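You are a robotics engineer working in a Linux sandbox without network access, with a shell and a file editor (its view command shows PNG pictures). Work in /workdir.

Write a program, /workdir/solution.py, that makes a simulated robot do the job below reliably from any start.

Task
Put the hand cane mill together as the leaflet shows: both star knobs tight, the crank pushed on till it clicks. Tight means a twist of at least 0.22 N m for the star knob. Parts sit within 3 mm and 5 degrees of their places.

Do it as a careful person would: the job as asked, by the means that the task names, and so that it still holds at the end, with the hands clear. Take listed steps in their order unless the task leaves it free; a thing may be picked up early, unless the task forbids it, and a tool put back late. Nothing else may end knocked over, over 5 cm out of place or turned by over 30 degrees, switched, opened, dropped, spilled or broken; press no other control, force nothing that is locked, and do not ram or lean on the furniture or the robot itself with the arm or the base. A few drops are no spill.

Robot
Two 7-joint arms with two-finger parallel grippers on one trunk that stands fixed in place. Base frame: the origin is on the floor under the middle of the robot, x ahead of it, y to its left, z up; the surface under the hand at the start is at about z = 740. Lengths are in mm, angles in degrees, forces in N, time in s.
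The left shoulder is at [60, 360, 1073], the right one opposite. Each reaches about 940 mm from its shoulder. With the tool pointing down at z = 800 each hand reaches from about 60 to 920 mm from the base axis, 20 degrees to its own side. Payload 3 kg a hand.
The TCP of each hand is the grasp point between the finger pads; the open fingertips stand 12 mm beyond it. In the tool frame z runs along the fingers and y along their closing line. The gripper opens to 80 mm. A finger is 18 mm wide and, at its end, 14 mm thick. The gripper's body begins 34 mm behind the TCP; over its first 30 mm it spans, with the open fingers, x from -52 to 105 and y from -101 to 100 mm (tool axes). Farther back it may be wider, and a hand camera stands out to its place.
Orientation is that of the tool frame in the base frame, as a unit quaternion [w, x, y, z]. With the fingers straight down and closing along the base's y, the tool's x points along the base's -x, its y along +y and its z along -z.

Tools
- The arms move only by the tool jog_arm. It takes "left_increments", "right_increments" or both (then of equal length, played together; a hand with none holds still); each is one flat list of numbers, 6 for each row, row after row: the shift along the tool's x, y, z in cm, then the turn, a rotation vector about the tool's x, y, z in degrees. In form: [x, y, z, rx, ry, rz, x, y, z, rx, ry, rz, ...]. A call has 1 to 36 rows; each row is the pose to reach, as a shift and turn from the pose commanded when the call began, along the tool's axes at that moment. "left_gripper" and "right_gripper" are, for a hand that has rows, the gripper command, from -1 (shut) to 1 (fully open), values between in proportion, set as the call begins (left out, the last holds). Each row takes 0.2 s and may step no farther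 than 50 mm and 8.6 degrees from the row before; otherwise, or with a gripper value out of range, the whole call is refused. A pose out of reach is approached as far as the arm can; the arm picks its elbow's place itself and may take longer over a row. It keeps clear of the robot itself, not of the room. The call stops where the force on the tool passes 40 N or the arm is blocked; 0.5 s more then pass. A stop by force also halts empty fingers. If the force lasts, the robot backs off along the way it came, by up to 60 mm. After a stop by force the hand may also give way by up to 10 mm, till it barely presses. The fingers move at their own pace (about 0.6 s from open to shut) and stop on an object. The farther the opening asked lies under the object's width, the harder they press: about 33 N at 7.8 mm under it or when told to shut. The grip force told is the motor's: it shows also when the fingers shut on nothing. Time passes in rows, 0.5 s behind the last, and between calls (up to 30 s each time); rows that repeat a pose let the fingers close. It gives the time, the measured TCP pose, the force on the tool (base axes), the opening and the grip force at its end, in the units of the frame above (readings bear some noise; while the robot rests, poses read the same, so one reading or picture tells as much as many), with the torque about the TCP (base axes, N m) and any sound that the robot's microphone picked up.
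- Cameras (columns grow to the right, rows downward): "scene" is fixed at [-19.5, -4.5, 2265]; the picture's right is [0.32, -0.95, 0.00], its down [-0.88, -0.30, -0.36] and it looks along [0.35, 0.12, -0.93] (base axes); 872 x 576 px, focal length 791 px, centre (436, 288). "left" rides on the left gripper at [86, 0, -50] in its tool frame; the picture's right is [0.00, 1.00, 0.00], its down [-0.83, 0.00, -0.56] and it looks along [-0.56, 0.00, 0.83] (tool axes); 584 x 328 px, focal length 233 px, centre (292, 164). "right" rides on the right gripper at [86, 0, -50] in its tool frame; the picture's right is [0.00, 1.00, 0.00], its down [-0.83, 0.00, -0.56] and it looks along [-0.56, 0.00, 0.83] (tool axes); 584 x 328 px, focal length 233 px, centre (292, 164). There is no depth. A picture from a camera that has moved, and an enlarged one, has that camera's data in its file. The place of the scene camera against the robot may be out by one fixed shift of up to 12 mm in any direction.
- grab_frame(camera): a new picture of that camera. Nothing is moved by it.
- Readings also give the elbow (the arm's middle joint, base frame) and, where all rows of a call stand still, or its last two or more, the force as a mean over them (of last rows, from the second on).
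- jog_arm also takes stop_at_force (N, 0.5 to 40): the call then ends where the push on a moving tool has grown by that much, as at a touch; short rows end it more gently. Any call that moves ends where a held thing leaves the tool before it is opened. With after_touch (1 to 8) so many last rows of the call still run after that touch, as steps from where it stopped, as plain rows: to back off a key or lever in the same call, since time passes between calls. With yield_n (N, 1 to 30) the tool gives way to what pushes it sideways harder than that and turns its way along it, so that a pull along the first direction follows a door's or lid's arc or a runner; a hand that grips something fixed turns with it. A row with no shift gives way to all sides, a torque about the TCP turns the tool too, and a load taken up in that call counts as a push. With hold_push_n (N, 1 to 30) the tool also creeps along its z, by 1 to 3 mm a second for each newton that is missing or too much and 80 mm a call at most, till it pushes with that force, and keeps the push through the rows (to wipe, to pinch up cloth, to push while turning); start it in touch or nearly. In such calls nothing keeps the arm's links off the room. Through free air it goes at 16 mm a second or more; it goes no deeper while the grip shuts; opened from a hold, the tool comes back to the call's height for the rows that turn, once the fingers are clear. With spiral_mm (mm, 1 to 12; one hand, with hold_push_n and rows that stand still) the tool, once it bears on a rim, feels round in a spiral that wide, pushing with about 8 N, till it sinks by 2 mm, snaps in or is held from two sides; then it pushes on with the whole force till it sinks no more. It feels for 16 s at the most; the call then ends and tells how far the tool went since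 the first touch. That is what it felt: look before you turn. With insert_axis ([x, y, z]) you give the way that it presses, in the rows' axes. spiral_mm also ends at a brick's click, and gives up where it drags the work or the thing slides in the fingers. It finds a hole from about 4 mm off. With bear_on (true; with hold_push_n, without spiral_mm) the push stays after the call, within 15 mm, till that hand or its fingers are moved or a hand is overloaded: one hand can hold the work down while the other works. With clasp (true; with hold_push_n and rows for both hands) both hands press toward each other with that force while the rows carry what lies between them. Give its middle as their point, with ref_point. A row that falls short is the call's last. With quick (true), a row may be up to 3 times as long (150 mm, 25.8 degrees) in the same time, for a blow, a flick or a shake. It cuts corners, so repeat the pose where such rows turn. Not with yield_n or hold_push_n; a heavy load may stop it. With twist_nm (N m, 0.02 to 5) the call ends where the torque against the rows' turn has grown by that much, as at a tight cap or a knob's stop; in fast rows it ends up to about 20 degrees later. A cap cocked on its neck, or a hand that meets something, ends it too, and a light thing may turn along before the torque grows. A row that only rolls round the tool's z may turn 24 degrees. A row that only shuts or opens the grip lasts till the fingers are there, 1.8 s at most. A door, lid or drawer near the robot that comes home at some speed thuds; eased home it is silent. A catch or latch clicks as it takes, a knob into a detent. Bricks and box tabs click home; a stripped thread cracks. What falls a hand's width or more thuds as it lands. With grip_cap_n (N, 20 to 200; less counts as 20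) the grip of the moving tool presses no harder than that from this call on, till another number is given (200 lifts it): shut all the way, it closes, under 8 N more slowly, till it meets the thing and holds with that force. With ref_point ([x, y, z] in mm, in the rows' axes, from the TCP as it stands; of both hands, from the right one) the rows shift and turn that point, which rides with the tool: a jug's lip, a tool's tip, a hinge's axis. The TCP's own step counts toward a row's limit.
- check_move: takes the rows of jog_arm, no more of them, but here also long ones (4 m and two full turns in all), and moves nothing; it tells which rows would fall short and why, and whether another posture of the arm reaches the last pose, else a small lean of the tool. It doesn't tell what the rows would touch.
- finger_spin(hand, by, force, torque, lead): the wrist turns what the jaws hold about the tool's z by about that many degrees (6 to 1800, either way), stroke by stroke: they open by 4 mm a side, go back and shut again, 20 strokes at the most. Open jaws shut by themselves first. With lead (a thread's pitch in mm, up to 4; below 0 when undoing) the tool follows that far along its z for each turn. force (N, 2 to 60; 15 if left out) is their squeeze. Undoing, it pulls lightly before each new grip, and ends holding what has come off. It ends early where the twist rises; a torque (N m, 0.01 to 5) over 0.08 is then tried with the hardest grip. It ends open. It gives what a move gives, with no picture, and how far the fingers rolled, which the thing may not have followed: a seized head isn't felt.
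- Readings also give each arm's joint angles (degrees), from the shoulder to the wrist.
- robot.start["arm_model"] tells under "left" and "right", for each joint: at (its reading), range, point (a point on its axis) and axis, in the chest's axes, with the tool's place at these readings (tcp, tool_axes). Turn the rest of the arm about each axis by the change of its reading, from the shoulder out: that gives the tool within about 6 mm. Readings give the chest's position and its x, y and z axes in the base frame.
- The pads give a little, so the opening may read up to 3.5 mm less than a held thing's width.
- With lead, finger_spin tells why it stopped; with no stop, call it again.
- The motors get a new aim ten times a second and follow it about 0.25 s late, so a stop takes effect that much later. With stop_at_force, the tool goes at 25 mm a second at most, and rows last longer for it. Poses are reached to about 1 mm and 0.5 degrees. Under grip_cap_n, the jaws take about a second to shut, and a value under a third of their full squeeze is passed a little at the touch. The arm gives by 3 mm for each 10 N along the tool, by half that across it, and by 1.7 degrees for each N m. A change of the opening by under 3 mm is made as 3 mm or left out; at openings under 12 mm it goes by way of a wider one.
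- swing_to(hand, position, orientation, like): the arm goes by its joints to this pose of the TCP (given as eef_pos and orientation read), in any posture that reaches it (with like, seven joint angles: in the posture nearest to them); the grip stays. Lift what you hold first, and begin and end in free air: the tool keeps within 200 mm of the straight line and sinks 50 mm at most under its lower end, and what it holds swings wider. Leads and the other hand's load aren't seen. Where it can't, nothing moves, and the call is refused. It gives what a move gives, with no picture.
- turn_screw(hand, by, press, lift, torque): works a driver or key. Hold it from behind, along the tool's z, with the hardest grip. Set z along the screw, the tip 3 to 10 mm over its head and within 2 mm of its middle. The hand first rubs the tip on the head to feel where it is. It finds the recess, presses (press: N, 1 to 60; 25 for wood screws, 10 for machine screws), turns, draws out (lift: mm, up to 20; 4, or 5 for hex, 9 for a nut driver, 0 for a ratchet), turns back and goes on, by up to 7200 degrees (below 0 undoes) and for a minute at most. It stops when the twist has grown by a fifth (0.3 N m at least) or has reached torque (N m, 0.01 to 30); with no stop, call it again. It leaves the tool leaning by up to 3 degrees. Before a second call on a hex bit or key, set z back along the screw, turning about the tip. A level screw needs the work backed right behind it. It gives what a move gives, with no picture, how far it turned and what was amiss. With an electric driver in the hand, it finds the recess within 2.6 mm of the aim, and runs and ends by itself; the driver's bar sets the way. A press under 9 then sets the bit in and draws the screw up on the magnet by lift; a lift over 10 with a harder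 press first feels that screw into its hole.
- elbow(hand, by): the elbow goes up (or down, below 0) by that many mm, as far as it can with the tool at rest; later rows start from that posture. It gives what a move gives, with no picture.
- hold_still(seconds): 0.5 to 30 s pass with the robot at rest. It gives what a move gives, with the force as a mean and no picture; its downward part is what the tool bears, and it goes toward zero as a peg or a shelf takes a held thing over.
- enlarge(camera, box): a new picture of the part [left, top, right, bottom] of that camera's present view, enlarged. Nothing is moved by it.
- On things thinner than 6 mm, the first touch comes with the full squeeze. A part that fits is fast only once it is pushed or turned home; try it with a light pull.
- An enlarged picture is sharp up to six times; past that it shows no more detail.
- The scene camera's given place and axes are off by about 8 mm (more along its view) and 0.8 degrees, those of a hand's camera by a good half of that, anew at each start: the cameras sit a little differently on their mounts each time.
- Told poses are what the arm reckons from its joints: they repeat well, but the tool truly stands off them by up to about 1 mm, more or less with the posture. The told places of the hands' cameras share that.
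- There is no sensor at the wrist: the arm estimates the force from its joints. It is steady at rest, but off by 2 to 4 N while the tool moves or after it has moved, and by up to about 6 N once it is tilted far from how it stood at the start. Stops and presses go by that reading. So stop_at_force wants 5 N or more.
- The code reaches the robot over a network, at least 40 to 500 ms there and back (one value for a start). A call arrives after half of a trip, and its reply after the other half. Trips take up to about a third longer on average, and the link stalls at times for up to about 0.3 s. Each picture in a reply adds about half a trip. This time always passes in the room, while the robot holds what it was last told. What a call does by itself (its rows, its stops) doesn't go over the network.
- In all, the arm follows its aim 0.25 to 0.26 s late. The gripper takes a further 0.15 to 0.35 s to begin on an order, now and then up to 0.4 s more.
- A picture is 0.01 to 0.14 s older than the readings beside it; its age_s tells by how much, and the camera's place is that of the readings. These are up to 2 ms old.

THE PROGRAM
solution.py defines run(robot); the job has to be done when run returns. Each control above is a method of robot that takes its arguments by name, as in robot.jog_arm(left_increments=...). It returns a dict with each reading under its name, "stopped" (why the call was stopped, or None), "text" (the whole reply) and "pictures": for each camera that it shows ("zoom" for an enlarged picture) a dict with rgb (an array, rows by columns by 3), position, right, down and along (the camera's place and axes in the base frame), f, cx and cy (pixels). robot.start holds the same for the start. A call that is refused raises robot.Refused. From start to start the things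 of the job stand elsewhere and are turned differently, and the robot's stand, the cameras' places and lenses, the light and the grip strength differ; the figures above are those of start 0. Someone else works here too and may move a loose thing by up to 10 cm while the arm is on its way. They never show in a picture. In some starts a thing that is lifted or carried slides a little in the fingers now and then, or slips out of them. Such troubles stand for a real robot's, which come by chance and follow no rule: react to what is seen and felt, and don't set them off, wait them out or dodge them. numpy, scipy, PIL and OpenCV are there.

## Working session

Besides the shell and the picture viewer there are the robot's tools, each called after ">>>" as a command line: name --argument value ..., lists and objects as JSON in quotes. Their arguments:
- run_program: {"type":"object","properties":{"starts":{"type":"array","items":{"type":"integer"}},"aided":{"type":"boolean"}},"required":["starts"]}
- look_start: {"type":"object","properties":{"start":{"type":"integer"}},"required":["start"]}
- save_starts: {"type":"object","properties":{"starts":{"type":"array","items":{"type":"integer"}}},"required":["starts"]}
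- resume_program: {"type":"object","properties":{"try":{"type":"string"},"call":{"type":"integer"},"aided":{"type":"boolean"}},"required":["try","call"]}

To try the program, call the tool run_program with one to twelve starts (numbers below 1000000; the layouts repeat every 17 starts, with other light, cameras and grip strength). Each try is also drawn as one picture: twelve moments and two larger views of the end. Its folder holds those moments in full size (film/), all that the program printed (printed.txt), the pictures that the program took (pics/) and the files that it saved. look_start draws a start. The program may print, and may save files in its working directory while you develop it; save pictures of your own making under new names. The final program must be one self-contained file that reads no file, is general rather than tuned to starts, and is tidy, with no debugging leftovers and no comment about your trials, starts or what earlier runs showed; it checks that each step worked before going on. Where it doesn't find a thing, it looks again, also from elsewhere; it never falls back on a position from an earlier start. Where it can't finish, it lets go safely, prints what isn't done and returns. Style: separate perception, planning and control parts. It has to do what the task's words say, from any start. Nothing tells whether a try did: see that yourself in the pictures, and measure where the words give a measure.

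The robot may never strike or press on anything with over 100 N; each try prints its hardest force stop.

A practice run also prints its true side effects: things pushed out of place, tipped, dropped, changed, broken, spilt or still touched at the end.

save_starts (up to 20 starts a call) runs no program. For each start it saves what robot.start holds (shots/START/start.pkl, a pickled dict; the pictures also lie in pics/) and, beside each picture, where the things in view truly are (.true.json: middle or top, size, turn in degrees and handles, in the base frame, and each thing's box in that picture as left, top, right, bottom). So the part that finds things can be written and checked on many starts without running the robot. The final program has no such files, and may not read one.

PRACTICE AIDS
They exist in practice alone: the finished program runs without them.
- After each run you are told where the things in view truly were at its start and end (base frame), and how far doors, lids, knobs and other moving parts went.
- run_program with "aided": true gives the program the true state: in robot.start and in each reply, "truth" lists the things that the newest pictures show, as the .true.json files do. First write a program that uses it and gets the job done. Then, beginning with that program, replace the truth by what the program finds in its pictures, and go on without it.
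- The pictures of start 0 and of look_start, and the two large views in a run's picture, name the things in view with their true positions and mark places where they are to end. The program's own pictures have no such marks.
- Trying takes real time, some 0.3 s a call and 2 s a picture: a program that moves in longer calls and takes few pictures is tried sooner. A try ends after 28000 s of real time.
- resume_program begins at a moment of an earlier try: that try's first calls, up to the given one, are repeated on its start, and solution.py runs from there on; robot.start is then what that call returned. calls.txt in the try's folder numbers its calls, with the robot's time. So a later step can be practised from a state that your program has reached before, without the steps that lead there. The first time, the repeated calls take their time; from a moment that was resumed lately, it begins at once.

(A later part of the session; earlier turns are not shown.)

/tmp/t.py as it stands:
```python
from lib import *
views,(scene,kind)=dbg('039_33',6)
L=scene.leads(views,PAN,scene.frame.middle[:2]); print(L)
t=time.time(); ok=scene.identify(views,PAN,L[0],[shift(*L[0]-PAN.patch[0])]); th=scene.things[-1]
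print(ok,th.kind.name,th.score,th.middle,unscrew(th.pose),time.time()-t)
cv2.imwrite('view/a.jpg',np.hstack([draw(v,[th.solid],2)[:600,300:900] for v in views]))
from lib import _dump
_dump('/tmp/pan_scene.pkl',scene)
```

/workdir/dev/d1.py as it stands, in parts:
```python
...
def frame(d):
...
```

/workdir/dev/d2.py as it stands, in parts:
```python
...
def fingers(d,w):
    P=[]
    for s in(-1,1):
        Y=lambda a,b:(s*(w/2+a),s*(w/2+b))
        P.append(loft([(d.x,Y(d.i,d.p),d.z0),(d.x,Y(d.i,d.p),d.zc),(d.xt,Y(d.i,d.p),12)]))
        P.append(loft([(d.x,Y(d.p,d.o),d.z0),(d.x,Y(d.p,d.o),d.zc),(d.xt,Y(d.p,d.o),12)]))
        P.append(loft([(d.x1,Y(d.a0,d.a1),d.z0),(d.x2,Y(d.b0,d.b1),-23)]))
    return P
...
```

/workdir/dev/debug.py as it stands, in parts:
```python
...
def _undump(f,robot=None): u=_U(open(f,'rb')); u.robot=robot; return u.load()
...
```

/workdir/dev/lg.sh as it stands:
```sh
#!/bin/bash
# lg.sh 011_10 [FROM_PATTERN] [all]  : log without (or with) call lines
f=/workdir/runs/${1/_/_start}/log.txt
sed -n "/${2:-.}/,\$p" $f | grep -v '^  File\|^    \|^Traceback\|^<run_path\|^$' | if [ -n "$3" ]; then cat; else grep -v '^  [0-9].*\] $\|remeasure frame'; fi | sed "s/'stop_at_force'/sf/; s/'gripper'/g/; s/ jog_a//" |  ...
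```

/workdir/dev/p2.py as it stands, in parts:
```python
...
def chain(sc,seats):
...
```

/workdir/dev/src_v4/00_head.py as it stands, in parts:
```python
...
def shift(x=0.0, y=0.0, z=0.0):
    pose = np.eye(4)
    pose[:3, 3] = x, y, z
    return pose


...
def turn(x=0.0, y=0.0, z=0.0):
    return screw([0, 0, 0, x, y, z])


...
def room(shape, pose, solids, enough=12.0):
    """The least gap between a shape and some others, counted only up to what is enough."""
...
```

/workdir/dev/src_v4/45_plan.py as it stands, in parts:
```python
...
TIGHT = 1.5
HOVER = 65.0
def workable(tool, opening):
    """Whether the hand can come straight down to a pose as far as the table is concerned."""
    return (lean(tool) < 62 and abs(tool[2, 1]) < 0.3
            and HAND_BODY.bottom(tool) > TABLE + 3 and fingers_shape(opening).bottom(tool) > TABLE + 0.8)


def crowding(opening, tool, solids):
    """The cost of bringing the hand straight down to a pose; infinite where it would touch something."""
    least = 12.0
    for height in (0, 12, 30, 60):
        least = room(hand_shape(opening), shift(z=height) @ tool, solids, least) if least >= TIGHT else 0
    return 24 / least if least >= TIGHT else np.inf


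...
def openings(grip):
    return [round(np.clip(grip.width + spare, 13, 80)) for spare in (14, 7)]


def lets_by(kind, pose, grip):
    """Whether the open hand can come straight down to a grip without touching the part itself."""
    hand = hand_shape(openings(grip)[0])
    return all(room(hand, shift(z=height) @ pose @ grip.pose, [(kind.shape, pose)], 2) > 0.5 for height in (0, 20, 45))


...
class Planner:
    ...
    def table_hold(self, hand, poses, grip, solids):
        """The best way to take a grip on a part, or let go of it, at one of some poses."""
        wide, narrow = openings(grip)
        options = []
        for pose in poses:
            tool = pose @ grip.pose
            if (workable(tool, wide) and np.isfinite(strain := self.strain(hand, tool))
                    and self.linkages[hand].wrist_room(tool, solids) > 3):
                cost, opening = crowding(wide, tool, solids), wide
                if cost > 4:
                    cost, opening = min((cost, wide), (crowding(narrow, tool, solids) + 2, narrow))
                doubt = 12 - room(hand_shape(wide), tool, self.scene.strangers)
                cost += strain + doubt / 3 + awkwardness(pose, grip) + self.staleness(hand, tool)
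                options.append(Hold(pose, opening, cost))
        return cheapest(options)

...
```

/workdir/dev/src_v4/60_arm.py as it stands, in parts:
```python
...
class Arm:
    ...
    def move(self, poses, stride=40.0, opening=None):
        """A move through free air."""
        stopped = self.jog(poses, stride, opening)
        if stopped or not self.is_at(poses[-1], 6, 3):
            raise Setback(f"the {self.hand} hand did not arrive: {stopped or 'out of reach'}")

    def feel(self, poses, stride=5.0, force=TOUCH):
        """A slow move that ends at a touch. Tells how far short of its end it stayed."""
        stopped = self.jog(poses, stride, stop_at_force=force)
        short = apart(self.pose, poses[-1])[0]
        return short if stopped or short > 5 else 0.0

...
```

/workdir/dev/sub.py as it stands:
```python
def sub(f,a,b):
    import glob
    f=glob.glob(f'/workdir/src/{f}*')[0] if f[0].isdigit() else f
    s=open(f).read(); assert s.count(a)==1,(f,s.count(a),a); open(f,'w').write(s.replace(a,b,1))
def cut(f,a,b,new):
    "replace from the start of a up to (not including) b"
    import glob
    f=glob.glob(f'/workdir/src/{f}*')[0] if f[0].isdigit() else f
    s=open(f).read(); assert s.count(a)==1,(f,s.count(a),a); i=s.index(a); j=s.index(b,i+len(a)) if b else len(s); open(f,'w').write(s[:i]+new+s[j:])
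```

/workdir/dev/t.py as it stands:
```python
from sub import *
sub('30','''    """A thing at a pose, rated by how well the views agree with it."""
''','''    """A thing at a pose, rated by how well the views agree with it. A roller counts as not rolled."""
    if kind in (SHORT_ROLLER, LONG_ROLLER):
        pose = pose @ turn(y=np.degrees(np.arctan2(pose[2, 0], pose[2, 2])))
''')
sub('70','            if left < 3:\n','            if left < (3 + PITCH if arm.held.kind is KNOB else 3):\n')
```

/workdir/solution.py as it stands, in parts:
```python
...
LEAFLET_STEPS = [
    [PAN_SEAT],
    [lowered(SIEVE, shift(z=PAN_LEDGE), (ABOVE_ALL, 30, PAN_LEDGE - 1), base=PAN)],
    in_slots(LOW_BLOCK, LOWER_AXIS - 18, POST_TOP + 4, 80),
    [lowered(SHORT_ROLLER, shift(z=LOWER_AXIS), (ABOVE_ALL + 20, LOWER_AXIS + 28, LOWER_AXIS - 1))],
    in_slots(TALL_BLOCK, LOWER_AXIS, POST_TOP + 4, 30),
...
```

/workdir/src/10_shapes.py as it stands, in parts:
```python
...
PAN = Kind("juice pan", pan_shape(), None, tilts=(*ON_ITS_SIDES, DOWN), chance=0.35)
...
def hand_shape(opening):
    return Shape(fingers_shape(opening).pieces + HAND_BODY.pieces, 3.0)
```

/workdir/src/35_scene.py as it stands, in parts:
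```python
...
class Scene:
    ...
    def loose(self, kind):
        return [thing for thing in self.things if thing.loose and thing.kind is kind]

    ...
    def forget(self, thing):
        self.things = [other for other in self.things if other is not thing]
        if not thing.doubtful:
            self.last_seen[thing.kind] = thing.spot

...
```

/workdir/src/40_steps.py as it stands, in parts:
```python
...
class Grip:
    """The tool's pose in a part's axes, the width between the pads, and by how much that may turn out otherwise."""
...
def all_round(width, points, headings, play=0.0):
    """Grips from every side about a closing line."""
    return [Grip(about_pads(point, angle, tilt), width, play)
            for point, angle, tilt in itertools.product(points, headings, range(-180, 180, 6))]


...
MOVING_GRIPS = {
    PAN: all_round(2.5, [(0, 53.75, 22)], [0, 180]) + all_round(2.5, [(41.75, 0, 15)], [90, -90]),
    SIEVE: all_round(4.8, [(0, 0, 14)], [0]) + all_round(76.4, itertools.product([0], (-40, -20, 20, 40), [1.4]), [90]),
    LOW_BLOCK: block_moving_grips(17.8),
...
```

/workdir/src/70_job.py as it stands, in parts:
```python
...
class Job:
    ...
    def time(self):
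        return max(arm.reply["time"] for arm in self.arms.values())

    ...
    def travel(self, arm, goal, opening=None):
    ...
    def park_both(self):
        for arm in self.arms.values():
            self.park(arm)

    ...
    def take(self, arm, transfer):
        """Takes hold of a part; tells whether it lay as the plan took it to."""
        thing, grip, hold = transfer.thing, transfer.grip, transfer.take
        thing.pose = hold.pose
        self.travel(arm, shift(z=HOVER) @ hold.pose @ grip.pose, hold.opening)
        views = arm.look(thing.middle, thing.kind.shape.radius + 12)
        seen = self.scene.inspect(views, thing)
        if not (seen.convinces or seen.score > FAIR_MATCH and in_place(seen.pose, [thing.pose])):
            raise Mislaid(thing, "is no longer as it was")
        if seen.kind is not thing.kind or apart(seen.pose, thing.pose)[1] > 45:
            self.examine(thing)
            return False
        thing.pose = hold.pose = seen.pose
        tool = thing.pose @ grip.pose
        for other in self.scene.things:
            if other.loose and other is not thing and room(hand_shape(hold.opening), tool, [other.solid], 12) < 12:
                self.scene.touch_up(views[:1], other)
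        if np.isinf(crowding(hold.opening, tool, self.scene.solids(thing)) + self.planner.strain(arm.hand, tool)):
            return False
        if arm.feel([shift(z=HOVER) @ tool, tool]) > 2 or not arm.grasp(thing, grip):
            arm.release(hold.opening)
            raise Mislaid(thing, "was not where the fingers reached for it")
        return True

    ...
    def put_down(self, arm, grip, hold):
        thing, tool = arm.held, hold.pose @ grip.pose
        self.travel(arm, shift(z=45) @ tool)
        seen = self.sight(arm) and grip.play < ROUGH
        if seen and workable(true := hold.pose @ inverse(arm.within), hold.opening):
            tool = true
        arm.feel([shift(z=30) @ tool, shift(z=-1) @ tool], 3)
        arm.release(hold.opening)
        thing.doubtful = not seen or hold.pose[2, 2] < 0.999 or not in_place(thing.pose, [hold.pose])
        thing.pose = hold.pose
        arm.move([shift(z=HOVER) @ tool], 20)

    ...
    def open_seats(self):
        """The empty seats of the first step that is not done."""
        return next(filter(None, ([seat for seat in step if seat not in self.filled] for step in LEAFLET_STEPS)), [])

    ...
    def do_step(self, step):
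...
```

```bash
cd /workdir && sed -i 's/lambda r,b,s,views,kind:_log(.leads./lambda r,b,s,views,kind,place:_log('"'"'leads'"'"'/' dev/hooks.py && sed -i "s#_dump('/tmp/pan_scene.pkl',scene)#_dump(scene,'/tmp/pan_scene.pkl')#" /tmp/t.py && dev/py /tmp/t.py && cat > /tmp/t2.py <<'EOF'
from p2 import *
from lib import _undump
sc=_undump('/tmp/pan_scene.pkl'); t=time.time(); print(chain(sc,LEAFLET_STEPS[0]),time.time()-t)
EOF
dev/py /tmp/t2.py; timeout 400 dev/py dev/p2.py 1 own 0 1
```

```text
[array([612.94, 180.19, 790.  ]), array([487.56, 170.54, 916.  ]), array([448.98,  -3.06, 928.  ])]
True juice pan 0.5008223691026871 [590.76 192.53 797.82] [593.6  203.93 798.19  57.18 -79.94  61.77] 16.41705083847046
['[bri:l8 w58 t30>30]', 'FAIL'] 4.160394191741943
juice  0 s 5 [363 292] r2 0s
juice  0 s 6 [418 329] r2 0s
juice  1 s 10 [391 170] FAIL 2s
juice  1 s 9 [485 253] [pul:l6 w5 t18>18] FAIL 3s
juice  2 s 4 [314 228] [pin:r4 w25 t6>6] [low:r3 w38 t0>0] FAIL 5s
juice  2 s 4 [330 273] [pin:r2 w25 t0>0] [low:r3 w38 t0>0] FAIL 4s
juice  3 s 8 [569 420] [sho:l5 w44 t0>2] FAIL 1s
juice  3 s 11 [320 374] FAIL 0s
pulp s 0 s 3 [599 773] l2 0s
pulp s 0 s 1 [385 369] r3 0s
pulp s 1 s 9 [478 335] [pul:r10 w76 t57>57] r2 1s
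pulp s 1 s 10 [433 486] [pul:l3 w76 t2>2] [pul:r9 w76 t57>57] r2 1s
```

```bash
cd /workdir && cat > /tmp/e.py <<'EOF'
from sub import *
sub('45','''def crowding(opening, tool, solids):
    """The cost of bringing the hand straight down to a pose; infinite where it would touch something."""
    least = 12.0
    for height in (0, 12, 30, 60):
        least = room(hand_shape(opening), shift(z=height) @ tool, solids, least) if least >= TIGHT else 0
''','''def stand_off(tool, grip, distance=HOVER):
    """The pose from which the hand comes to a grip: straight down or, onto a thin wall, along its fingers."""
    return tool @ shift(z=-distance) if grip.width < 3 else shift(z=distance) @ tool


def crowding(opening, tool, grip, solids):
    """The cost of bringing the hand to a pose; infinite where it would touch something."""
    least = 12.0
    for distance in (0, 12, 30, 60):
        least = room(hand_shape(opening), stand_off(tool, grip, distance), solids, least) if least >= TIGHT else 0
''')
sub('45','''    """Whether the open hand can come straight down to a grip without touching the part itself."""
    hand = hand_shape(openings(grip)[0])
    return all(room(hand, shift(z=height) @ pose @ grip.pose, [(kind.shape, pose)], 2) > 0.5 for height in (0, 20, 45))
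''','''    """Whether the open hand can come to a grip without touching the part itself."""
    hand, tool = hand_shape(openings(grip)[0]), pose @ grip.pose
    return all(room(hand, stand_off(tool, grip, distance), [(kind.shape, pose)], 2) > 0.5 for distance in (0, 20, 45))
''')
sub('45','crowding(wide, tool, solids), wide','crowding(wide, tool, grip, solids), wide')
sub('45','crowding(narrow, tool, solids)','crowding(narrow, tool, grip, solids)')
sub('45','"""Whether the hand can come straight down to a pose as far as the table is concerned."""','"""Whether the hand can come down to a pose as far as the table is concerned."""')
sub('70','crowding(hold.opening, tool, self.scene','crowding(hold.opening, tool, grip, self.scene')
sub('70','self.travel(arm, shift(z=HOVER) @ hold.pose @ grip.pose, hold.opening)','self.travel(arm, stand_off(hold.pose @ grip.pose, grip), hold.opening)')
sub('70','arm.feel([shift(z=HOVER) @ tool, tool])','arm.feel([stand_off(tool, grip), tool])')
sub('70','arm.move([shift(z=HOVER) @ tool], 20)','arm.move([stand_off(tool, grip)], 20)')
sub('40','''    PAN: all_round(2.5, [(0, 53.75, 22)], [0, 180]) + all_round(2.5, [(41.75, 0, 15)], [90, -90]),
''','''    PAN: (all_round(2.5, [(0, 53.75, 22)], [0, 180]) + all_round(2.5, [(41.75, 0, 17)], [90, -90])
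          + [Grip(turn(x=90) @ grip.pose, 23.5, 2) for grip in all_round(23.5, itertools.product((-37, 37), [11.75], (0, 48)), [0, 180])]),
''')
EOF
dev/py /tmp/e.py; grep -n "crowding" dev/hooks.py dev/debug.py; dev/py /tmp/t2.py; timeout 400 dev/py dev/p2.py 1 own 0
```

```text
['[jui:r6 w24 t7>12]', '[jui:r9 w2 t54>36]', 'l2'] 1.5116856098175049
juice  0 s 5 [363 292] r2 0s
juice  0 s 6 [418 329] r2 0s
juice  1 s 10 [391 170] [jui:l9 w2 t54>36] r2 1s
juice  1 s 9 [485 253] [jui:l9 w2 t54>36] l2 0s
juice  2 s 4 [314 228] [jui:r10 w2 t60>30] l2 1s
juice  2 s 4 [330 273] [jui:l10 w2 t60>30] l2 1s
juice  3 s 8 [569 420] [sho:l5 w44 t0>2] FAIL 1s
juice  3 s 11 [320 374] FAIL 0s
```

```bash
cd /workdir && sed -n '62,72p' runs/039_start33/calls.txt | cut -c1-150; ls runs/039_start33/*.pkl; cat dev/build.sh; sed -n '/^_run=run/,$p' dev/debug.py | head -40
```

```text
62 90.0 s enlarge
63 94.1 s jog_arm
64 95.2 s jog_arm
65 96.9 s jog_arm
66 100.2 s jog_arm
67 102.6 s jog_arm
68 106.1 s swing_to
69 106.3 s grab_frame
70 107.0 s enlarge
71 107.7 s enlarge
72 108.3 s enlarge
runs/039_start33/state00_c57.pkl
#!/bin/bash
# build.sh final | build.sh [STOP] [RESUME_PKL] [EXP]
cd /workdir
cat src/*.py > solution.py
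if [ "$1" != final ]; then
  cat dev/debug.py >> solution.py
  R=${2:+/workdir/$2}; X=${3:+/workdir/$3}
  echo "_STOP=${1:-99}; _RESUME='$R'; _EXP='$X'" >> solution.py
fi
python3 -c "exec(open('solution.py').read())"
_run=run
def run(robot):
    _hooks(); r=_Robot(robot); t0=_tm.time()
    try:
        if _RESUME:
            job=_undump(_RESUME,r); _G.job=job; _G.n=int(_RESUME.split('_c')[-1].split('.')[0])
            if _EXP: exec(open(_EXP).read(),{**globals(),'job':job,'robot':r})
            else:
                job.prepare=lambda:None; globals()['Job']=lambda r:job; _run(r)
        else:
            if _EXP: exec(open(_EXP).read(),globals())
            _run(r)
    except BaseException as e:
        _log(_tb.format_exc()); print('EXC',repr(e)[:300])
    try:
        if robot.start.get('truth'):
            _G.job.park_both(); T=robot.grab_frame(camera='scene')['truth']; import json as _js
            _js.dump({'truth':T,'frame':_G.job.scene.frame.pose.tolist()},open('final.json','w'))
    except BaseException as e: print('final',repr(e))
    print('filled',len(_G.job.filled),'cpu %.0f wall %.0f rss %d'%(_tm.process_time(),_tm.time()-t0,_rs.getrusage(0).ru_maxrss/1024))
```

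```bash
cd /workdir && cat > dev/x9.py <<'EOF'
for arm in job.arms.values():
    arm.reply=robot.start; arm.pose=arm.measured
pan=job.scene.loose(PAN)[0]; pan.pose=shift(*job.scene.frame.middle)@shift(z=100); job.scene.forget(pan)
job.park_both()
job.do_step(job.open_seats()); job.do_step(job.open_seats()); job.park_both()
EOF
bash dev/build.sh 99 runs/039_start33/state00_c57.pkl dev/x9.py
```

```text
(no output)
```

>>> resume_program --try "039_start33" --call 68 --aided true

```text
start 33: the program ran to its end; ended at 595 s after 209 calls; force stops 0; side effects: none; picture: runs/040_start33/film.png
truly, at the start (base frame, mm): juice pan middle [466.0, 344.0, 752.0], turned 78.0 degrees; pulp sieve middle [484.0, 510.0, 750.0], turned -76.0 degrees; low bearing block middle [681.0, 25.0, 749.0], turned -70.0 degrees; tall bearing block middle [822.0, -72.0, 764.0], turned 76.0 degrees; pinned bearing block middle [435.0, 164.0, 755.0], turned 168.0 degrees; rubber buffer middle [456.0, -301.0, 748.0], turned 136.0 degrees; low bearing block middle [708.0, -79.0, 749.0], turned 96.0 degrees; tall bearing block middle [598.0, -22.0, 764.0], turned 126.0 degrees; pinned bearing block middle [721.0, -175.0, 755.0], turned -91.0 degrees; rubber buffer middle [653.0, -272.0, 748.0], turned 159.0 degrees; short roller middle [612.0, 475.0, 776.0], turned 15.0 degrees; long roller middle [697.0, 485.0, 776.0], turned 15.0 degrees; bridge plate middle [715.0, 196.0, 759.0], turned -66.0 degrees; gear cover middle [704.0, 684.0, 811.0], turned 67.0 degrees; star knob middle [595.0, -359.0, 754.0], turned 80.0 degrees; star knob middle [393.0, -5.0, 754.0], turned -143.0 degrees
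truly, at the end (base frame, mm): juice pan middle [552.0, 169.0, 762.0], turned -89.0 degrees; pulp sieve middle [552.0, 168.0, 772.0], turned 90.0 degrees; low bearing block middle [681.0, 25.0, 749.0], turned -70.0 degrees; tall bearing block middle [822.0, -72.0, 764.0], turned 76.0 degrees; pinned bearing block middle [435.0, 164.0, 755.0], turned 168.0 degrees; rubber buffer middle [456.0, -301.0, 748.0], turned 136.0 degrees; low bearing block middle [708.0, -79.0, 749.0], turned 96.0 degrees; tall bearing block middle [598.0, -22.0, 764.0], turned 126.0 degrees; pinned bearing block middle [721.0, -175.0, 755.0], turned -91.0 degrees; rubber buffer middle [653.0, -272.0, 748.0], turned 159.0 degrees; short roller middle [420.0, -149.0, 762.0], turned 37.0 degrees; long roller middle [697.0, 485.0, 776.0], turned 15.0 degrees; bridge plate middle [715.0, 196.0, 759.0], turned -66.0 degrees; gear cover middle [704.0, 684.0, 811.0], turned 67.0 degrees; star knob middle [595.0, -359.0, 754.0], turned 80.0 degrees; star knob middle [393.0, -5.0, 754.0], turned -143.0 degrees
filled 2 cpu 58 wall 441 rss 207
```

```bash
cd /workdir && W=150 dev/lg.sh 040_33 | grep -v "^sight\|^remeas" | head -50
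```

```text
==== STEP 0 juice pan call 57 t 0
refresh scene new juice pan [593 193 783] 0.58 up [-1.0 0.0 0.0] truth-est [-1.2 -0.1 15.7] tilt 92
identify juice  [595 198 782] True juice  0.48 [591 192 797] up [-0.99 -0.10 0.03] truth-est [1.0 0.5 1.6] tilt 92 <1>
PLAN juice pan right MOVE from [588 181] to [320 294 783] cost 6+6 w 23.5 lean 6
inspect juice   0.57 [-0.1 0.6 0.3 0.4 0.0 -0.0] truth-est [1.5 0.1 1.6] tilt 92 <2>
held juice  0.62 [0.0 -0.2 -0.2 0.2 -0.2 0.3] truth-est [0.0 -1.5 0.1] tilt 90 <3>
identify juice  [325 298 782] True juice  0.54 [330 299 782] up [-1.00 -0.00 -0.01] truth-est [1.1 0.2 1.0] tilt 90 <4>
PLAN juice pan left MOVE from [320 293] to [360 -180 740] cost 9+7 w 2.5 lean 55
inspect juice   0.57 [-0.0 -0.5 0.2 0.1 0.0 0.0] truth-est [0.7 0.5 1.0] tilt 90 <5>
!! SETBACK the juice pan was not where the fingers reached for it
refresh scene new juice pan [321 293 783] 0.65 up [-1.0 -0.0 0.0] truth-est [0.1 0.9 -0.3] tilt 90
identify juice  [317 291 782] True juice  0.53 [321 294 783] up [-1.00 0.00 0.00] truth-est [0.1 0.4 -0.3] tilt 90 <6>
PLAN juice pan right MOVE from [330 301] to [420 -150 740] cost 10+7 w 2.5 lean 54
  136 282s r n36 {g: -0.6} [306.1 234.6 1016.2] F [-1 -1 -1] M [0.16 -0.12 0.40] w 15.7 q [58 18 18 108 -50 58 -73] ## {'right hand out of reach, appr
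!! SETBACK the right hand did not arrive: out of reach
PLAN juice pan right MOVE from [330 301] to [420 -150 740] cost 11+7 w 2.5 lean 60
inspect juice   0.48 [0.0 0.2 0.8 1.3 0.0 -0.0] truth-est [0.8 0.8 -0.3] tilt 90 <7>
held juice  0.74 [-0.8 0.1 3.6 -0.4 0.3 0.4] truth-est [2.1 -1.0 -0.5] tilt 0 <8>
PLAN juice pan left seat from [420 -150] to [552 169 750] cost 2+0 w 2.5 lean 0
inspect juice   0.54 [3.1 -0.0 -0.0 -0.0 0.0 0.1] truth-est [0.3 0.6 0.3] tilt 0 <9>
held juice  0.59 [-0.4 0.1 -0.3 -0.4 0.3 -0.1] truth-est [-0.1 1.1 -0.4] tilt 0 <10>
held juice  0.52 [-0.1 0.2 -0.1 -0.3 0.0 -0.1] truth-est [-0.2 1.0 -0.6] tilt 1 <11>
held juice  0.54 [-0.1 0.1 -0.0 0.0 0.1 -0.0] truth-est [-0.0 1.2 -0.3] tilt 0 <12>
confirm juice  True 0.56 vis 0.72 [2.0 0.4 -0.0 -0.0 -0.0 -2.0] truth-est [-0.2 -0.6 0.5] tilt 0 <13>
==== STEP 1 pulp sieve call 185 t 385.1
PLAN short roller left MOVE from [615 466] to [425 -158 763] cost 2+2 w 43.6 lean 0
identify short  [591 549 776] True short  0.36 [612 474 776] up [0.00 -0.00 1.00] truth-est [-0.3 1.0 0.2] tilt 90 <14>
PLAN short roller left MOVE from [615 465] to [425 -158 763] cost 2+2 w 43.6 lean 0
inspect short   0.43 [0.4 0.2 0.0 -0.0 0.0 -0.1] truth-est [-0.7 0.7 0.2] tilt 90 <15>
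held short  0.45 [-0.5 -0.2 5.8 -0.2 -3.1 0.0] truth-est [0.7 0.7 -0.3] tilt 88 <16>
PLAN pulp sieve left seat from [483 512] to [551 171 762] cost 2+0 w 4.8 lean 0
inspect pulp s  0.65 [1.5 0.8 -0.0 -0.0 0.0 0.2] truth-est [0.3 -0.5 -0.3] tilt 0 <17>
held pulp s 0.65 [-0.7 0.0 0.1 -0.1 0.2 -0.0] truth-est [-0.1 -0.5 0.4] tilt 0 <18>
held pulp s 0.46 [2.2 0.2 0.9 0.0 -2.1 0.6] truth-est [-0.1 -2.0 -5.9] tilt 4 <19>
  222 470s l n8 {sf: 8.0} [551.6 171.5 793.8] F [-1 5 0] M [-0.41 -0.24 0.15] w 5.1 q [25 26 -4 131 2 23 -68] ## {'stopped': "stopped in row 4 (left h
  223 486s l n3 {'hold_push_n': 8.0, 'spiral_mm': 3, 'insert_axis': [-0.009417897258188198, -0.010101206553985552, 0.9999046298709632]} [553.5 178.8 7
  224 487s l n3 {sf: 8.0} [553.5 179.0 784.4] F [-0 0 0] M [0.11 -0.06 0.14] w 5.1 q [26 28 -5 130 -2 24 -67] ## {'stopped': "stopped in row 3 (left h
  225 504s l n3 {'hold_push_n': 8.0, 'spiral_mm': 5, 'insert_axis': [-0.05769712791703985, 0.0068219904350070425, 0.9983108242810099]} [548.9 179.4 78
  226 505s l n2 {sf: 8.0} [549.1 179.6 783.8] F [2 -1 -0] M [0.08 -0.07 0.11] w 5.1 q [25 27 -4 131 -2 23 -64] ## {'stopped': "stopped in row 2 (left 
!! SETBACK the pulp sieve stuck 5 mm short of where it was to go
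held pulp s 0.68 [-3.3 -0.0 3.8 0.1 -1.1 -0.2] truth-est [-0.5 0.1 0.2] tilt 3 <20>
PLAN pulp sieve left seat from [484 510] to [551 171 762] cost 4+0 w 4.8 lean 0
inspect pulp s  0.54 [-0.1 -0.9 -0.0 0.0 0.0 0.3] truth-est [0.4 -0.6 -0.3] tilt 0 <21>
held pulp s 0.66 [0.1 0.1 0.2 -0.1 -0.1 0.0] truth-est [-0.0 -0.1 0.3] tilt 0 <22>
held pulp s 0.55 [-0.2 -0.1 1.0 0.0 -0.1 -2.4] truth-est [-0.3 0.8 1.6] tilt 0 <23>
  252 569s l n8 {sf: 8.0} [552.1 171.8 791.3] F [1 0 -0] M [0.11 -0.19 0.13] w 5.4 q [7 27 13 130 -14 24 -60] ## {'stopped': "stopped in row 6 (left h
  253 575s l n3 {'hold_push_n': 8.0, 'spiral_mm': 3, 'insert_axis': [-0.0025311340302015093, -2.461034947843194e-05, 0.999996796372294]} [551.2 172.7 
held pulp s 0.38 [-0.0 -0.0 -0.0 0.0 0.0 -0.0] truth-est [0.0 0.9 1.8] tilt 0 <24>
confirm pulp s True 0.67 vis 0.78 [1.0 0.5 -0.0 0.1 -0.0 -2.6] truth-est [0.6 -0.9 -0.4] tilt 0 <25>
```

```bash
cd /workdir && rm -rf dev/src_v5 && cp -r src dev/src_v5 && bash dev/build.sh
```

```text
(no output)
```

>>> run_program --starts '[34,36,37,38,39,40,41,42,43,45]' --aided true

```text
start 34: the program ran to its end; ended at 1334 s after 556 calls; force stops 0; side effects: none; picture: runs/041_start34/film.png
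truly, at the start (base frame, mm): juice pan middle [355.0, 92.0, 752.0], turned -100.0 degrees; pulp sieve middle [699.0, 691.0, 750.0], turned 119.0 degrees; low bearing block middle [416.0, 286.0, 749.0], turned -148.0 degrees; tall bearing block middle [520.0, 62.0, 764.0], turned -121.0 degrees; pinned bearing block middle [437.0, -145.0, 755.0], turned -140.0 degrees; rubber buffer middle [770.0, -267.0, 748.0], turned 6.0 degrees; low bearing block middle [690.0, -298.0, 749.0], turned 11.0 degrees; tall bearing block middle [511.0, -70.0, 764.0], turned -82.0 degrees; pinned bearing block middle [672.0, 2.0, 755.0], turned -128.0 degrees; rubber buffer middle [711.0, -63.0, 748.0], turned -178.0 degrees; short roller middle [658.0, 440.0, 776.0], turned 11.0 degrees; long roller middle [743.0, 443.0, 776.0], turned 11.0 degrees; bridge plate middle [709.0, 127.0, 759.0], turned -102.0 degrees; gear cover middle [389.0, 418.0, 811.0], turned 13.0 degrees; star knob middle [542.0, -226.0, 754.0], turned 87.0 degrees; star knob middle [594.0, 35.0, 754.0], turned -92.0 degrees
truly, at the end (base frame, mm): juice pan middle [549.0, 203.0, 762.0], turned -93.0 degrees; pulp sieve middle [549.0, 203.0, 772.0], turned 87.0 degrees; tall bearing block middle [553.0, 262.0, 836.0], turned 87.0 degrees; tall bearing block middle [547.0, 146.0, 836.0], turned 87.0 degrees; short roller middle [550.0, 215.0, 812.0], turned -3.0 degrees; long roller middle [550.0, 203.0, 861.0], turned 177.0 degrees; bridge plate middle [550.0, 203.0, 901.0], turned -93.0 degrees; gear cover middle [555.0, 296.0, 821.0], turned -93.0 degrees; star knob middle [574.0, 261.0, 920.0], turned 91.0 degrees; star knob middle [526.0, 147.0, 920.0], turned -130.0 degrees; crank middle [543.0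, 79.0, 817.0], turned -2.0 degrees
The mill is put together.
filled 17 cpu 68 wall 1217 rss 211

start 36: the program ran to its end; ended at 1749 s after 758 calls; force stops 0; side effects: none; picture: runs/041_start36/film.png
truly, at the start (base frame, mm): juice pan middle [450.0, 291.0, 752.0], turned -43.0 degrees; pulp sieve middle [651.0, 596.0, 750.0], turned -52.0 degrees; low bearing block middle [603.0, -355.0, 749.0], turned 15.0 degrees; tall bearing block middle [651.0, -267.0, 764.0], turned 83.0 degrees; pinned bearing block middle [822.0, -10.0, 755.0], turned -27.0 degrees; rubber buffer middle [659.0, -17.0, 748.0], turned -142.0 degrees; low bearing block middle [650.0, 30.0, 749.0], turned -103.0 degrees; tall bearing block middle [898.0, -185.0, 764.0], turned 166.0 degrees; pinned bearing block middle [498.0, -24.0, 755.0], turned -165.0 degrees; rubber buffer middle [730.0, -140.0, 748.0], turned 179.0 degrees; short roller middle [726.0, 360.0, 776.0], turned 4.0 degrees; long roller middle [811.0, 353.0, 776.0], turned 4.0 degrees; bridge plate middle [796.0, 119.0, 759.0], turned -70.0 degrees; gear cover middle [861.0, 562.0, 811.0], turned -56.0 degrees; star knob middle [690.0, -78.0, 754.0], turned -124.0 degrees; star knob middle [385.0, -149.0, 754.0], turned 118.0 degrees
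truly, at the end (base frame, mm): juice pan middle [613.0, 169.0, 762.0], turned -93.0 degrees; pulp sieve middle [614.0, 169.0, 772.0], turned -93.0 degrees; tall bearing block middle [611.0, 111.0, 836.0], turned 87.0 degrees; pinned bearing block middle [617.0, 228.0, 876.0], turned 87.0 degrees; rubber buffer middle [611.0, 110.0, 887.0], turned 125.0 degrees; pinned bearing block middle [611.0, 111.0, 876.0], turned -93.0 degrees; rubber buffer middle [617.0, 228.0, 887.0], turned 177.0 degrees; short roller middle [615.0, 180.0, 812.0], turned -3.0 degrees; long roller middle [614.0, 169.0, 861.0], turned 177.0 degrees; bridge plate middle [615.0, 170.0, 901.0], turned -93.0 degrees; gear cover middle [619.0, 261.0, 821.0], turned -93.0 degrees; star knob middle [590.0, 112.0, 920.0], turned -145.0 degrees; star knob middle [638.0, 226.0, 920.0], turned 161.0 degrees; crank middle [608.0, 44.0, 817.0], turned -2.0 degrees
The mill is put together.
filled 17 cpu 81 wall 1460 rss 180

start 37: the program ran to its end; ended at 1234 s after 563 calls; force stops 0; side effects: none; picture: runs/041_start37/film.png
truly, at the start (base frame, mm): juice pan middle [408.0, 289.0, 752.0], turned 3.0 degrees; pulp sieve middle [606.0, 702.0, 750.0], turned -82.0 degrees; low bearing block middle [453.0, -258.0, 749.0], turned 125.0 degrees; tall bearing block middle [732.0, -252.0, 764.0], turned 23.0 degrees; pinned bearing block middle [561.0, 38.0, 755.0], turned -115.0 degrees; rubber buffer middle [581.0, -163.0, 748.0], turned 174.0 degrees; low bearing block middle [351.0, 24.0, 749.0], turned -108.0 degrees; tall bearing block middle [520.0, -68.0, 764.0], turned -108.0 degrees; pinned bearing block middle [458.0, 160.0, 755.0], turned 131.0 degrees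; rubber buffer middle [802.0, 2.0, 748.0], turned -73.0 degrees; short roller middle [611.0, 478.0, 776.0], turned -28.0 degrees; long roller middle [679.0, 428.0, 776.0], turned -28.0 degrees; bridge plate middle [703.0, 83.0, 759.0], turned -75.0 degrees; gear cover middle [833.0, 609.0, 811.0], turned 28.0 degrees; star knob middle [622.0, 98.0, 754.0], turned -5.0 degrees; star knob middle [424.0, -144.0, 754.0], turned 83.0 degrees
truly, at the end (base frame, mm): juice pan middle [586.0, 233.0, 762.0], turned -90.0 degrees; pulp sieve middle [586.0, 232.0, 772.0], turned -90.0 degrees; tall bearing block middle [586.0, 176.0, 836.0], turned -90.0 degrees; pinned bearing block middle [586.0, 292.0, 876.0], turned 90.0 degrees; pinned bearing block middle [586.0, 176.0, 876.0], turned -90.0 degrees; rubber buffer middle [586.0, 292.0, 887.0], turned -102.0 degrees; short roller middle [586.0, 245.0, 812.0], turned 0.0 degrees; long roller middle [586.0, 232.0, 861.0], turned -180.0 degrees; bridge plate middle [586.0, 233.0, 901.0], turned -90.0 degrees; gear cover middle [587.0, 326.0, 821.0], turned -90.0 degrees; star knob middle [565.0, 176.0, 920.0], turned -21.0 degrees; star knob middle [608.0, 292.0, 920.0], turned 165.0 degrees; crank middle [586.0, 108.0, 817.0], turned 179.0 degrees
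The mill is put together.
filled 17 cpu 59 wall 1122 rss 218

start 38: the program ran to its end; ended at 1402 s after 615 calls; force stops 0; side effects: none; picture: runs/041_start38/film.png
truly, at the start (base frame, mm): juice pan middle [398.0, 294.0, 752.0], turned -125.0 degrees; pulp sieve middle [399.0, 507.0, 750.0], turned -83.0 degrees; low bearing block middle [710.0, 1.0, 749.0], turned 170.0 degrees; tall bearing block middle [592.0, -77.0, 764.0], turned -3.0 degrees; pinned bearing block middle [300.0, 170.0, 755.0], turned 109.0 degrees; rubber buffer middle [505.0, 43.0, 748.0], turned -41.0 degrees; low bearing block middle [429.0, 181.0, 749.0], turned -27.0 degrees; tall bearing block middle [577.0, 44.0, 764.0], turned 86.0 degrees; pinned bearing block middle [597.0, -10.0, 755.0], turned 147.0 degrees; rubber buffer middle [789.0, -161.0, 748.0], turned 115.0 degrees; short roller middle [654.0, 399.0, 776.0], turned -1.0 degrees; long roller middle [737.0, 384.0, 776.0], turned -1.0 degrees; bridge plate middle [682.0, 184.0, 759.0], turned -76.0 degrees; gear cover middle [684.0, 585.0, 811.0], turned -40.0 degrees; star knob middle [488.0, -35.0, 754.0], turned 118.0 degrees; star knob middle [480.0, -192.0, 754.0], turned -105.0 degrees
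truly, at the end (base frame, mm): juice pan middle [533.0, 162.0, 762.0], turned -92.0 degrees; pulp sieve middle [533.0, 162.0, 772.0], turned -92.0 degrees; pinned bearing block middle [535.0, 222.0, 876.0], turned 89.0 degrees; rubber buffer middle [534.0, 222.0, 887.0], turned 31.0 degrees; short roller middle [533.0, 173.0, 812.0], turned -1.0 degrees; long roller middle [533.0, 162.0, 861.0], turned 179.0 degrees; bridge plate middle [533.0, 164.0, 901.0], turned -91.0 degrees; gear cover middle [535.0, 256.0, 821.0], turned -91.0 degrees; star knob middle [511.0, 106.0, 920.0], turned 103.0 degrees; star knob middle [556.0, 221.0, 920.0], turned -138.0 degrees; crank middle [530.0, 38.0, 817.0], turned 177.0 degrees
The mill is put together.
filled 17 cpu 91 wall 1279 rss 207

start 39: the program ran to its end; ended at 1370 s after 576 calls; force stops 0; side effects: none; picture: runs/041_start39/film.png
truly, at the start (base frame, mm): juice pan middle [407.0, 314.0, 752.0], turned 125.0 degrees; pulp sieve middle [537.0, 515.0, 750.0], turned 32.0 degrees; low bearing block middle [528.0, -3.0, 749.0], turned -8.0 degrees; tall bearing block middle [675.0, -38.0, 764.0], turned 178.0 degrees; pinned bearing block middle [710.0, 65.0, 755.0], turned 165.0 degrees; rubber buffer middle [631.0, 29.0, 748.0], turned 145.0 degrees; low bearing block middle [604.0, -65.0, 749.0], turned 88.0 degrees; tall bearing block middle [867.0, -307.0, 764.0], turned 164.0 degrees; pinned bearing block middle [452.0, 177.0, 755.0], turned 9.0 degrees; rubber buffer middle [456.0, -191.0, 748.0], turned -116.0 degrees; short roller middle [694.0, 396.0, 776.0], turned 21.0 degrees; long roller middle [777.0, 413.0, 776.0], turned 21.0 degrees; bridge plate middle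 [794.0, 143.0, 759.0], turned -73.0 degrees; gear cover middle [721.0, 572.0, 811.0], turned -115.0 degrees; star knob middle [844.0, -8.0, 754.0], turned 26.0 degrees; star knob middle [480.0, -253.0, 754.0], turned -118.0 degrees
truly, at the end (base frame, mm): juice pan middle [621.0, 178.0, 762.0], turned 94.0 degrees; pulp sieve middle [622.0, 178.0, 772.0], turned -86.0 degrees; pinned bearing block middle [618.0, 238.0, 876.0], turned -86.0 degrees; rubber buffer middle [618.0, 238.0, 887.0], turned -5.0 degrees; short roller middle [621.0, 190.0, 812.0], turned 4.0 degrees; long roller middle [622.0, 178.0, 861.0], turned -176.0 degrees; bridge plate middle [621.0, 179.0, 901.0], turned -86.0 degrees; gear cover middle [615.0, 271.0, 821.0], turned -86.0 degrees; star knob middle [639.0, 239.0, 920.0], turned 43.0 degrees; star knob middle [605.0, 120.0, 920.0], turned -68.0 degrees; crank middle [631.0, 54.0, 817.0], turned 6.0 degrees
The mill is put together.
filled 17 cpu 73 wall 1231 rss 209

start 40: the program ran to its end; ended at 1326 s after 552 calls; force stops 0; side effects: none; picture: runs/041_start40/film.png
truly, at the start (base frame, mm): juice pan middle [428.0, 331.0, 752.0], turned -37.0 degrees; pulp sieve middle [447.0, 506.0, 750.0], turned 90.0 degrees; low bearing block middle [827.0, -97.0, 749.0], turned 106.0 degrees; tall bearing block middle [427.0, -37.0, 764.0], turned -62.0 degrees; pinned bearing block middle [768.0, 117.0, 755.0], turned -87.0 degrees; rubber buffer middle [556.0, -152.0, 748.0], turned -41.0 degrees; low bearing block middle [570.0, -97.0, 749.0], turned 168.0 degrees; tall bearing block middle [630.0, -334.0, 764.0], turned -154.0 degrees; pinned bearing block middle [437.0, -228.0, 755.0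], turned 79.0 degrees; rubber buffer middle [565.0, -383.0, 748.0], turned -62.0 degrees; short roller middle [661.0, 290.0, 776.0], turned -9.0 degrees; long roller middle [741.0, 263.0, 776.0], turned -9.0 degrees; bridge plate middle [758.0, 4.0, 759.0], turned -85.0 degrees; gear cover middle [717.0, 554.0, 811.0], turned 118.0 degrees; star knob middle [692.0, -75.0, 754.0], turned -152.0 degrees; star knob middle [674.0, -186.0, 754.0], turned 6.0 degrees
truly, at the end (base frame, mm): juice pan middle [593.0, 50.0, 762.0], turned -86.0 degrees; pulp sieve middle [593.0, 49.0, 772.0], turned 94.0 degrees; rubber buffer middle [588.0, 109.0, 887.0], turned -65.0 degrees; tall bearing block middle [588.0, 109.0, 836.0], turned -85.0 degrees; pinned bearing block middle [588.0, 109.0, 876.0], turned -85.0 degrees; short roller middle [592.0, 61.0, 812.0], turned 5.0 degrees; long roller middle [593.0, 48.0, 861.0], turned -175.0 degrees; bridge plate middle [593.0, 50.0, 901.0], turned -85.0 degrees; gear cover middle [585.0, 142.0, 821.0], turned -85.0 degrees; star knob middle [609.0, 110.0, 920.0], turned -14.0 degrees; star knob middle [577.0, -9.0, 920.0], turned 47.0 degrees; crank middle [604.0, -75.0, 817.0], turned 7.0 degrees
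The mill is put together.
filled 17 cpu 62 wall 1191 rss 206

start 41: the program ran to its end; ended at 1247 s after 567 calls; force stops 0; side effects: none; picture: runs/041_start41/film.png
truly, at the start (base frame, mm): juice pan middle [439.0, 226.0, 752.0], turned 17.0 degrees; pulp sieve middle [685.0, 520.0, 750.0], turned -71.0 degrees; low bearing block middle [506.0, -106.0, 749.0], turned 118.0 degrees; tall bearing block middle [634.0, -236.0, 764.0], turned 61.0 degrees; pinned bearing block middle [535.0, -452.0, 755.0], turned -138.0 degrees; rubber buffer middle [803.0, -204.0, 748.0], turned 17.0 degrees; low bearing block middle [773.0, -128.0, 749.0], turned -68.0 degrees; tall bearing block middle [625.0, -120.0, 764.0], turned -142.0 degrees; pinned bearing block middle [800.0, 49.0, 755.0], turned 168.0 degrees; rubber buffer middle [498.0, -183.0, 748.0], turned -122.0 degrees; short roller middle [639.0, 290.0, 776.0], turned 6.0 degrees; long roller middle [724.0, 285.0, 776.0], turned 6.0 degrees; bridge plate middle [739.0, -2.0, 759.0], turned -88.0 degrees; gear cover middle [697.0, 120.0, 811.0], turned -14.0 degrees; star knob middle [664.0, -53.0, 754.0], turned -121.0 degrees; star knob middle [487.0, -307.0, 754.0], turned 146.0 degrees
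truly, at the end (base frame, mm): juice pan middle [577.0, 50.0, 762.0], turned 92.0 degrees; pulp sieve middle [576.0, 52.0, 772.0], turned -88.0 degrees; pinned bearing block middle [575.0, 110.0, 876.0], turned 92.0 degrees; rubber buffer middle [576.0, 110.0, 887.0], turned -78.0 degrees; short roller middle [577.0, 61.0, 812.0], turned 2.0 degrees; long roller middle [577.0, 50.0, 861.0], turned -178.0 degrees; bridge plate middle [576.0, 51.0, 901.0], turned -88.0 degrees; gear cover middle [574.0, 143.0, 821.0], turned -88.0 degrees; star knob middle [596.0, 110.0, 920.0], turned -138.0 degrees; star knob middle [558.0, -8.0, 920.0], turned 170.0 degrees; crank middle [582.0, -74.0, 817.0], turned 179.0 degrees
The mill is put together.
filled 17 cpu 64 wall 1138 rss 207

start 42: the program ran to its end; ended at 1446 s after 690 calls; force stops 2, the hardest at 50 N; side effects: none; picture: runs/041_start42/film.png
truly, at the start (base frame, mm): juice pan middle [525.0, 416.0, 752.0], turned 153.0 degrees; pulp sieve middle [606.0, 628.0, 750.0], turned -25.0 degrees; low bearing block middle [618.0, -41.0, 749.0], turned -173.0 degrees; tall bearing block middle [752.0, 224.0, 764.0], turned 156.0 degrees; pinned bearing block middle [503.0, 51.0, 755.0], turned -136.0 degrees; rubber buffer middle [596.0, -121.0, 748.0], turned -9.0 degrees; low bearing block middle [648.0, 39.0, 749.0], turned 19.0 degrees; tall bearing block middle [391.0, -95.0, 764.0], turned 46.0 degrees; pinned bearing block middle [435.0, 277.0, 755.0], turned -105.0 degrees; rubber buffer middle [342.0, 7.0, 748.0], turned -42.0 degrees; short roller middle [651.0, 454.0, 776.0], turned 6.0 degrees; long roller middle [736.0, 450.0, 776.0], turned 6.0 degrees; bridge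 plate middle [759.0, 112.0, 759.0], turned -101.0 degrees; gear cover middle [790.0, 638.0, 811.0], turned 158.0 degrees; star knob middle [564.0, 88.0, 754.0], turned 168.0 degrees; star knob middle [703.0, -60.0, 754.0], turned 99.0 degrees
truly, at the end (base frame, mm): juice pan middle [593.0, 195.0, 762.0], turned 91.0 degrees; pulp sieve middle [593.0, 195.0, 772.0], turned 91.0 degrees; pinned bearing block middle [590.0, 252.0, 876.0], turned -88.0 degrees; rubber buffer middle [590.0, 252.0, 887.0], turned 37.0 degrees; short roller middle [592.0, 204.0, 812.0], turned 2.0 degrees; long roller middle [592.0, 193.0, 861.0], turned -178.0 degrees; bridge plate middle [593.0, 193.0, 901.0], turned -89.0 degrees; gear cover middle [590.0, 286.0, 821.0], turned -88.0 degrees; star knob middle [612.0, 252.0, 920.0], turned 159.0 degrees; star knob middle [572.0, 135.0, 920.0], turned 106.0 degrees; crank middle [596.0, 68.0, 817.0], turned 4.0 degrees
The mill is put together.
filled 17 cpu 114 wall 1327 rss 212

start 43: the program ran to its end; ended at 1428 s after 569 calls; force stops 0; side effects: none; picture: runs/041_start43/film.png
truly, at the start (base frame, mm): juice pan middle [546.0, 269.0, 752.0], turned -69.0 degrees; pulp sieve middle [474.0, 387.0, 750.0], turned -85.0 degrees; low bearing block middle [485.0, 59.0, 749.0], turned 5.0 degrees; tall bearing block middle [506.0, -277.0, 764.0], turned -45.0 degrees; pinned bearing block middle [671.0, -440.0, 755.0], turned 43.0 degrees; rubber buffer middle [493.0, 2.0, 748.0], turned 26.0 degrees; low bearing block middle [490.0, -92.0, 749.0], turned 122.0 degrees; tall bearing block middle [739.0, -182.0, 764.0], turned -143.0 degrees; pinned bearing block middle [891.0, -159.0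, 755.0], turned -176.0 degrees; rubber buffer middle [628.0, -374.0, 748.0], turned 65.0 degrees; short roller middle [701.0, 362.0, 776.0], turned -12.0 degrees; long roller middle [781.0, 331.0, 776.0], turned -12.0 degrees; bridge plate middle [770.0, 140.0, 759.0], turned -102.0 degrees; gear cover middle [457.0, 508.0, 811.0], turned -103.0 degrees; star knob middle [729.0, 0.0, 754.0], turned 120.0 degrees; star knob middle [666.0, -112.0, 754.0], turned 4.0 degrees
truly, at the end (base frame, mm): juice pan middle [607.0, 73.0, 762.0], turned -88.0 degrees; pulp sieve middle [608.0, 73.0, 772.0], turned 91.0 degrees; tall bearing block middle [610.0, 16.0, 836.0], turned 91.0 degrees; rubber buffer middle [606.0, 132.0, 887.0], turned 42.0 degrees; tall bearing block middle [606.0, 132.0, 836.0], turned -88.0 degrees; pinned bearing block middle [606.0, 132.0, 876.0], turned -88.0 degrees; short roller middle [607.0, 85.0, 812.0], turned 2.0 degrees; long roller middle [608.0, 73.0, 861.0], turned -178.0 degrees; bridge plate middle [608.0, 73.0, 901.0], turned -89.0 degrees; gear cover middle [605.0, 166.0, 821.0], turned -88.0 degrees; star knob middle [627.0, 132.0, 920.0], turned 43.0 degrees; star knob middle [589.0, 15.0, 920.0], turned -14.0 degrees; crank middle [611.0, -52.0, 817.0], turned 3.0 degrees
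The mill is put together.
filled 17 cpu 61 wall 1268 rss 208

start 45: the program ran to its end; ended at 1226 s after 562 calls; force stops 0; side effects: none; picture: runs/041_start45/film.png
truly, at the start (base frame, mm): juice pan middle [398.0, 272.0, 752.0], turned -67.0 degrees; pulp sieve middle [524.0, 490.0, 750.0], turned 11.0 degrees; low bearing block middle [656.0, -175.0, 749.0], turned 47.0 degrees; tall bearing block middle [543.0, -222.0, 764.0], turned 18.0 degrees; pinned bearing block middle [360.0, -144.0, 755.0], turned 116.0 degrees; rubber buffer middle [805.0, -303.0, 748.0], turned -51.0 degrees; low bearing block middle [443.0, -180.0, 749.0], turned 35.0 degrees; tall bearing block middle [551.0, -134.0, 764.0], turned 140.0 degrees; pinned bearing block middle [639.0, -277.0, 755.0], turned -28.0 degrees; rubber buffer middle [395.0, -295.0, 748.0], turned -148.0 degrees; short roller middle [652.0, 422.0, 776.0], turned -6.0 degrees; long roller middle [734.0, 400.0, 776.0], turned -6.0 degrees; bridge plate middle [709.0, 27.0, 759.0], turned -56.0 degrees; gear cover middle [635.0, 685.0, 811.0], turned 179.0 degrees; star knob middle [604.0, 9.0, 754.0], turned -177.0 degrees; star knob middle [528.0, -322.0, 754.0], turned 68.0 degrees
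truly, at the end (base frame, mm): juice pan middle [565.0, 144.0, 762.0], turned -93.0 degrees; pulp sieve middle [565.0, 145.0, 772.0], turned -93.0 degrees; tall bearing block middle [567.0, 204.0, 836.0], turned 87.0 degrees; rubber buffer middle [567.0, 204.0, 887.0], turned 140.0 degrees; pinned bearing block middle [567.0, 204.0, 876.0], turned 87.0 degrees; short roller middle [565.0, 157.0, 812.0], turned -3.0 degrees; long roller middle [565.0, 144.0, 861.0], turned 177.0 degrees; bridge plate middle [566.0, 145.0, 901.0], turned -93.0 degrees; gear cover middle [570.0, 238.0, 821.0], turned -93.0 degrees; star knob middle [588.0, 202.0, 920.0], turned 152.0 degrees; star knob middle [541.0, 88.0, 920.0], turned 47.0 degrees; crank middle [559.0, 20.0, 817.0], turned 176.0 degrees
The mill is put together.
filled 17 cpu 62 wall 1141 rss 212
```

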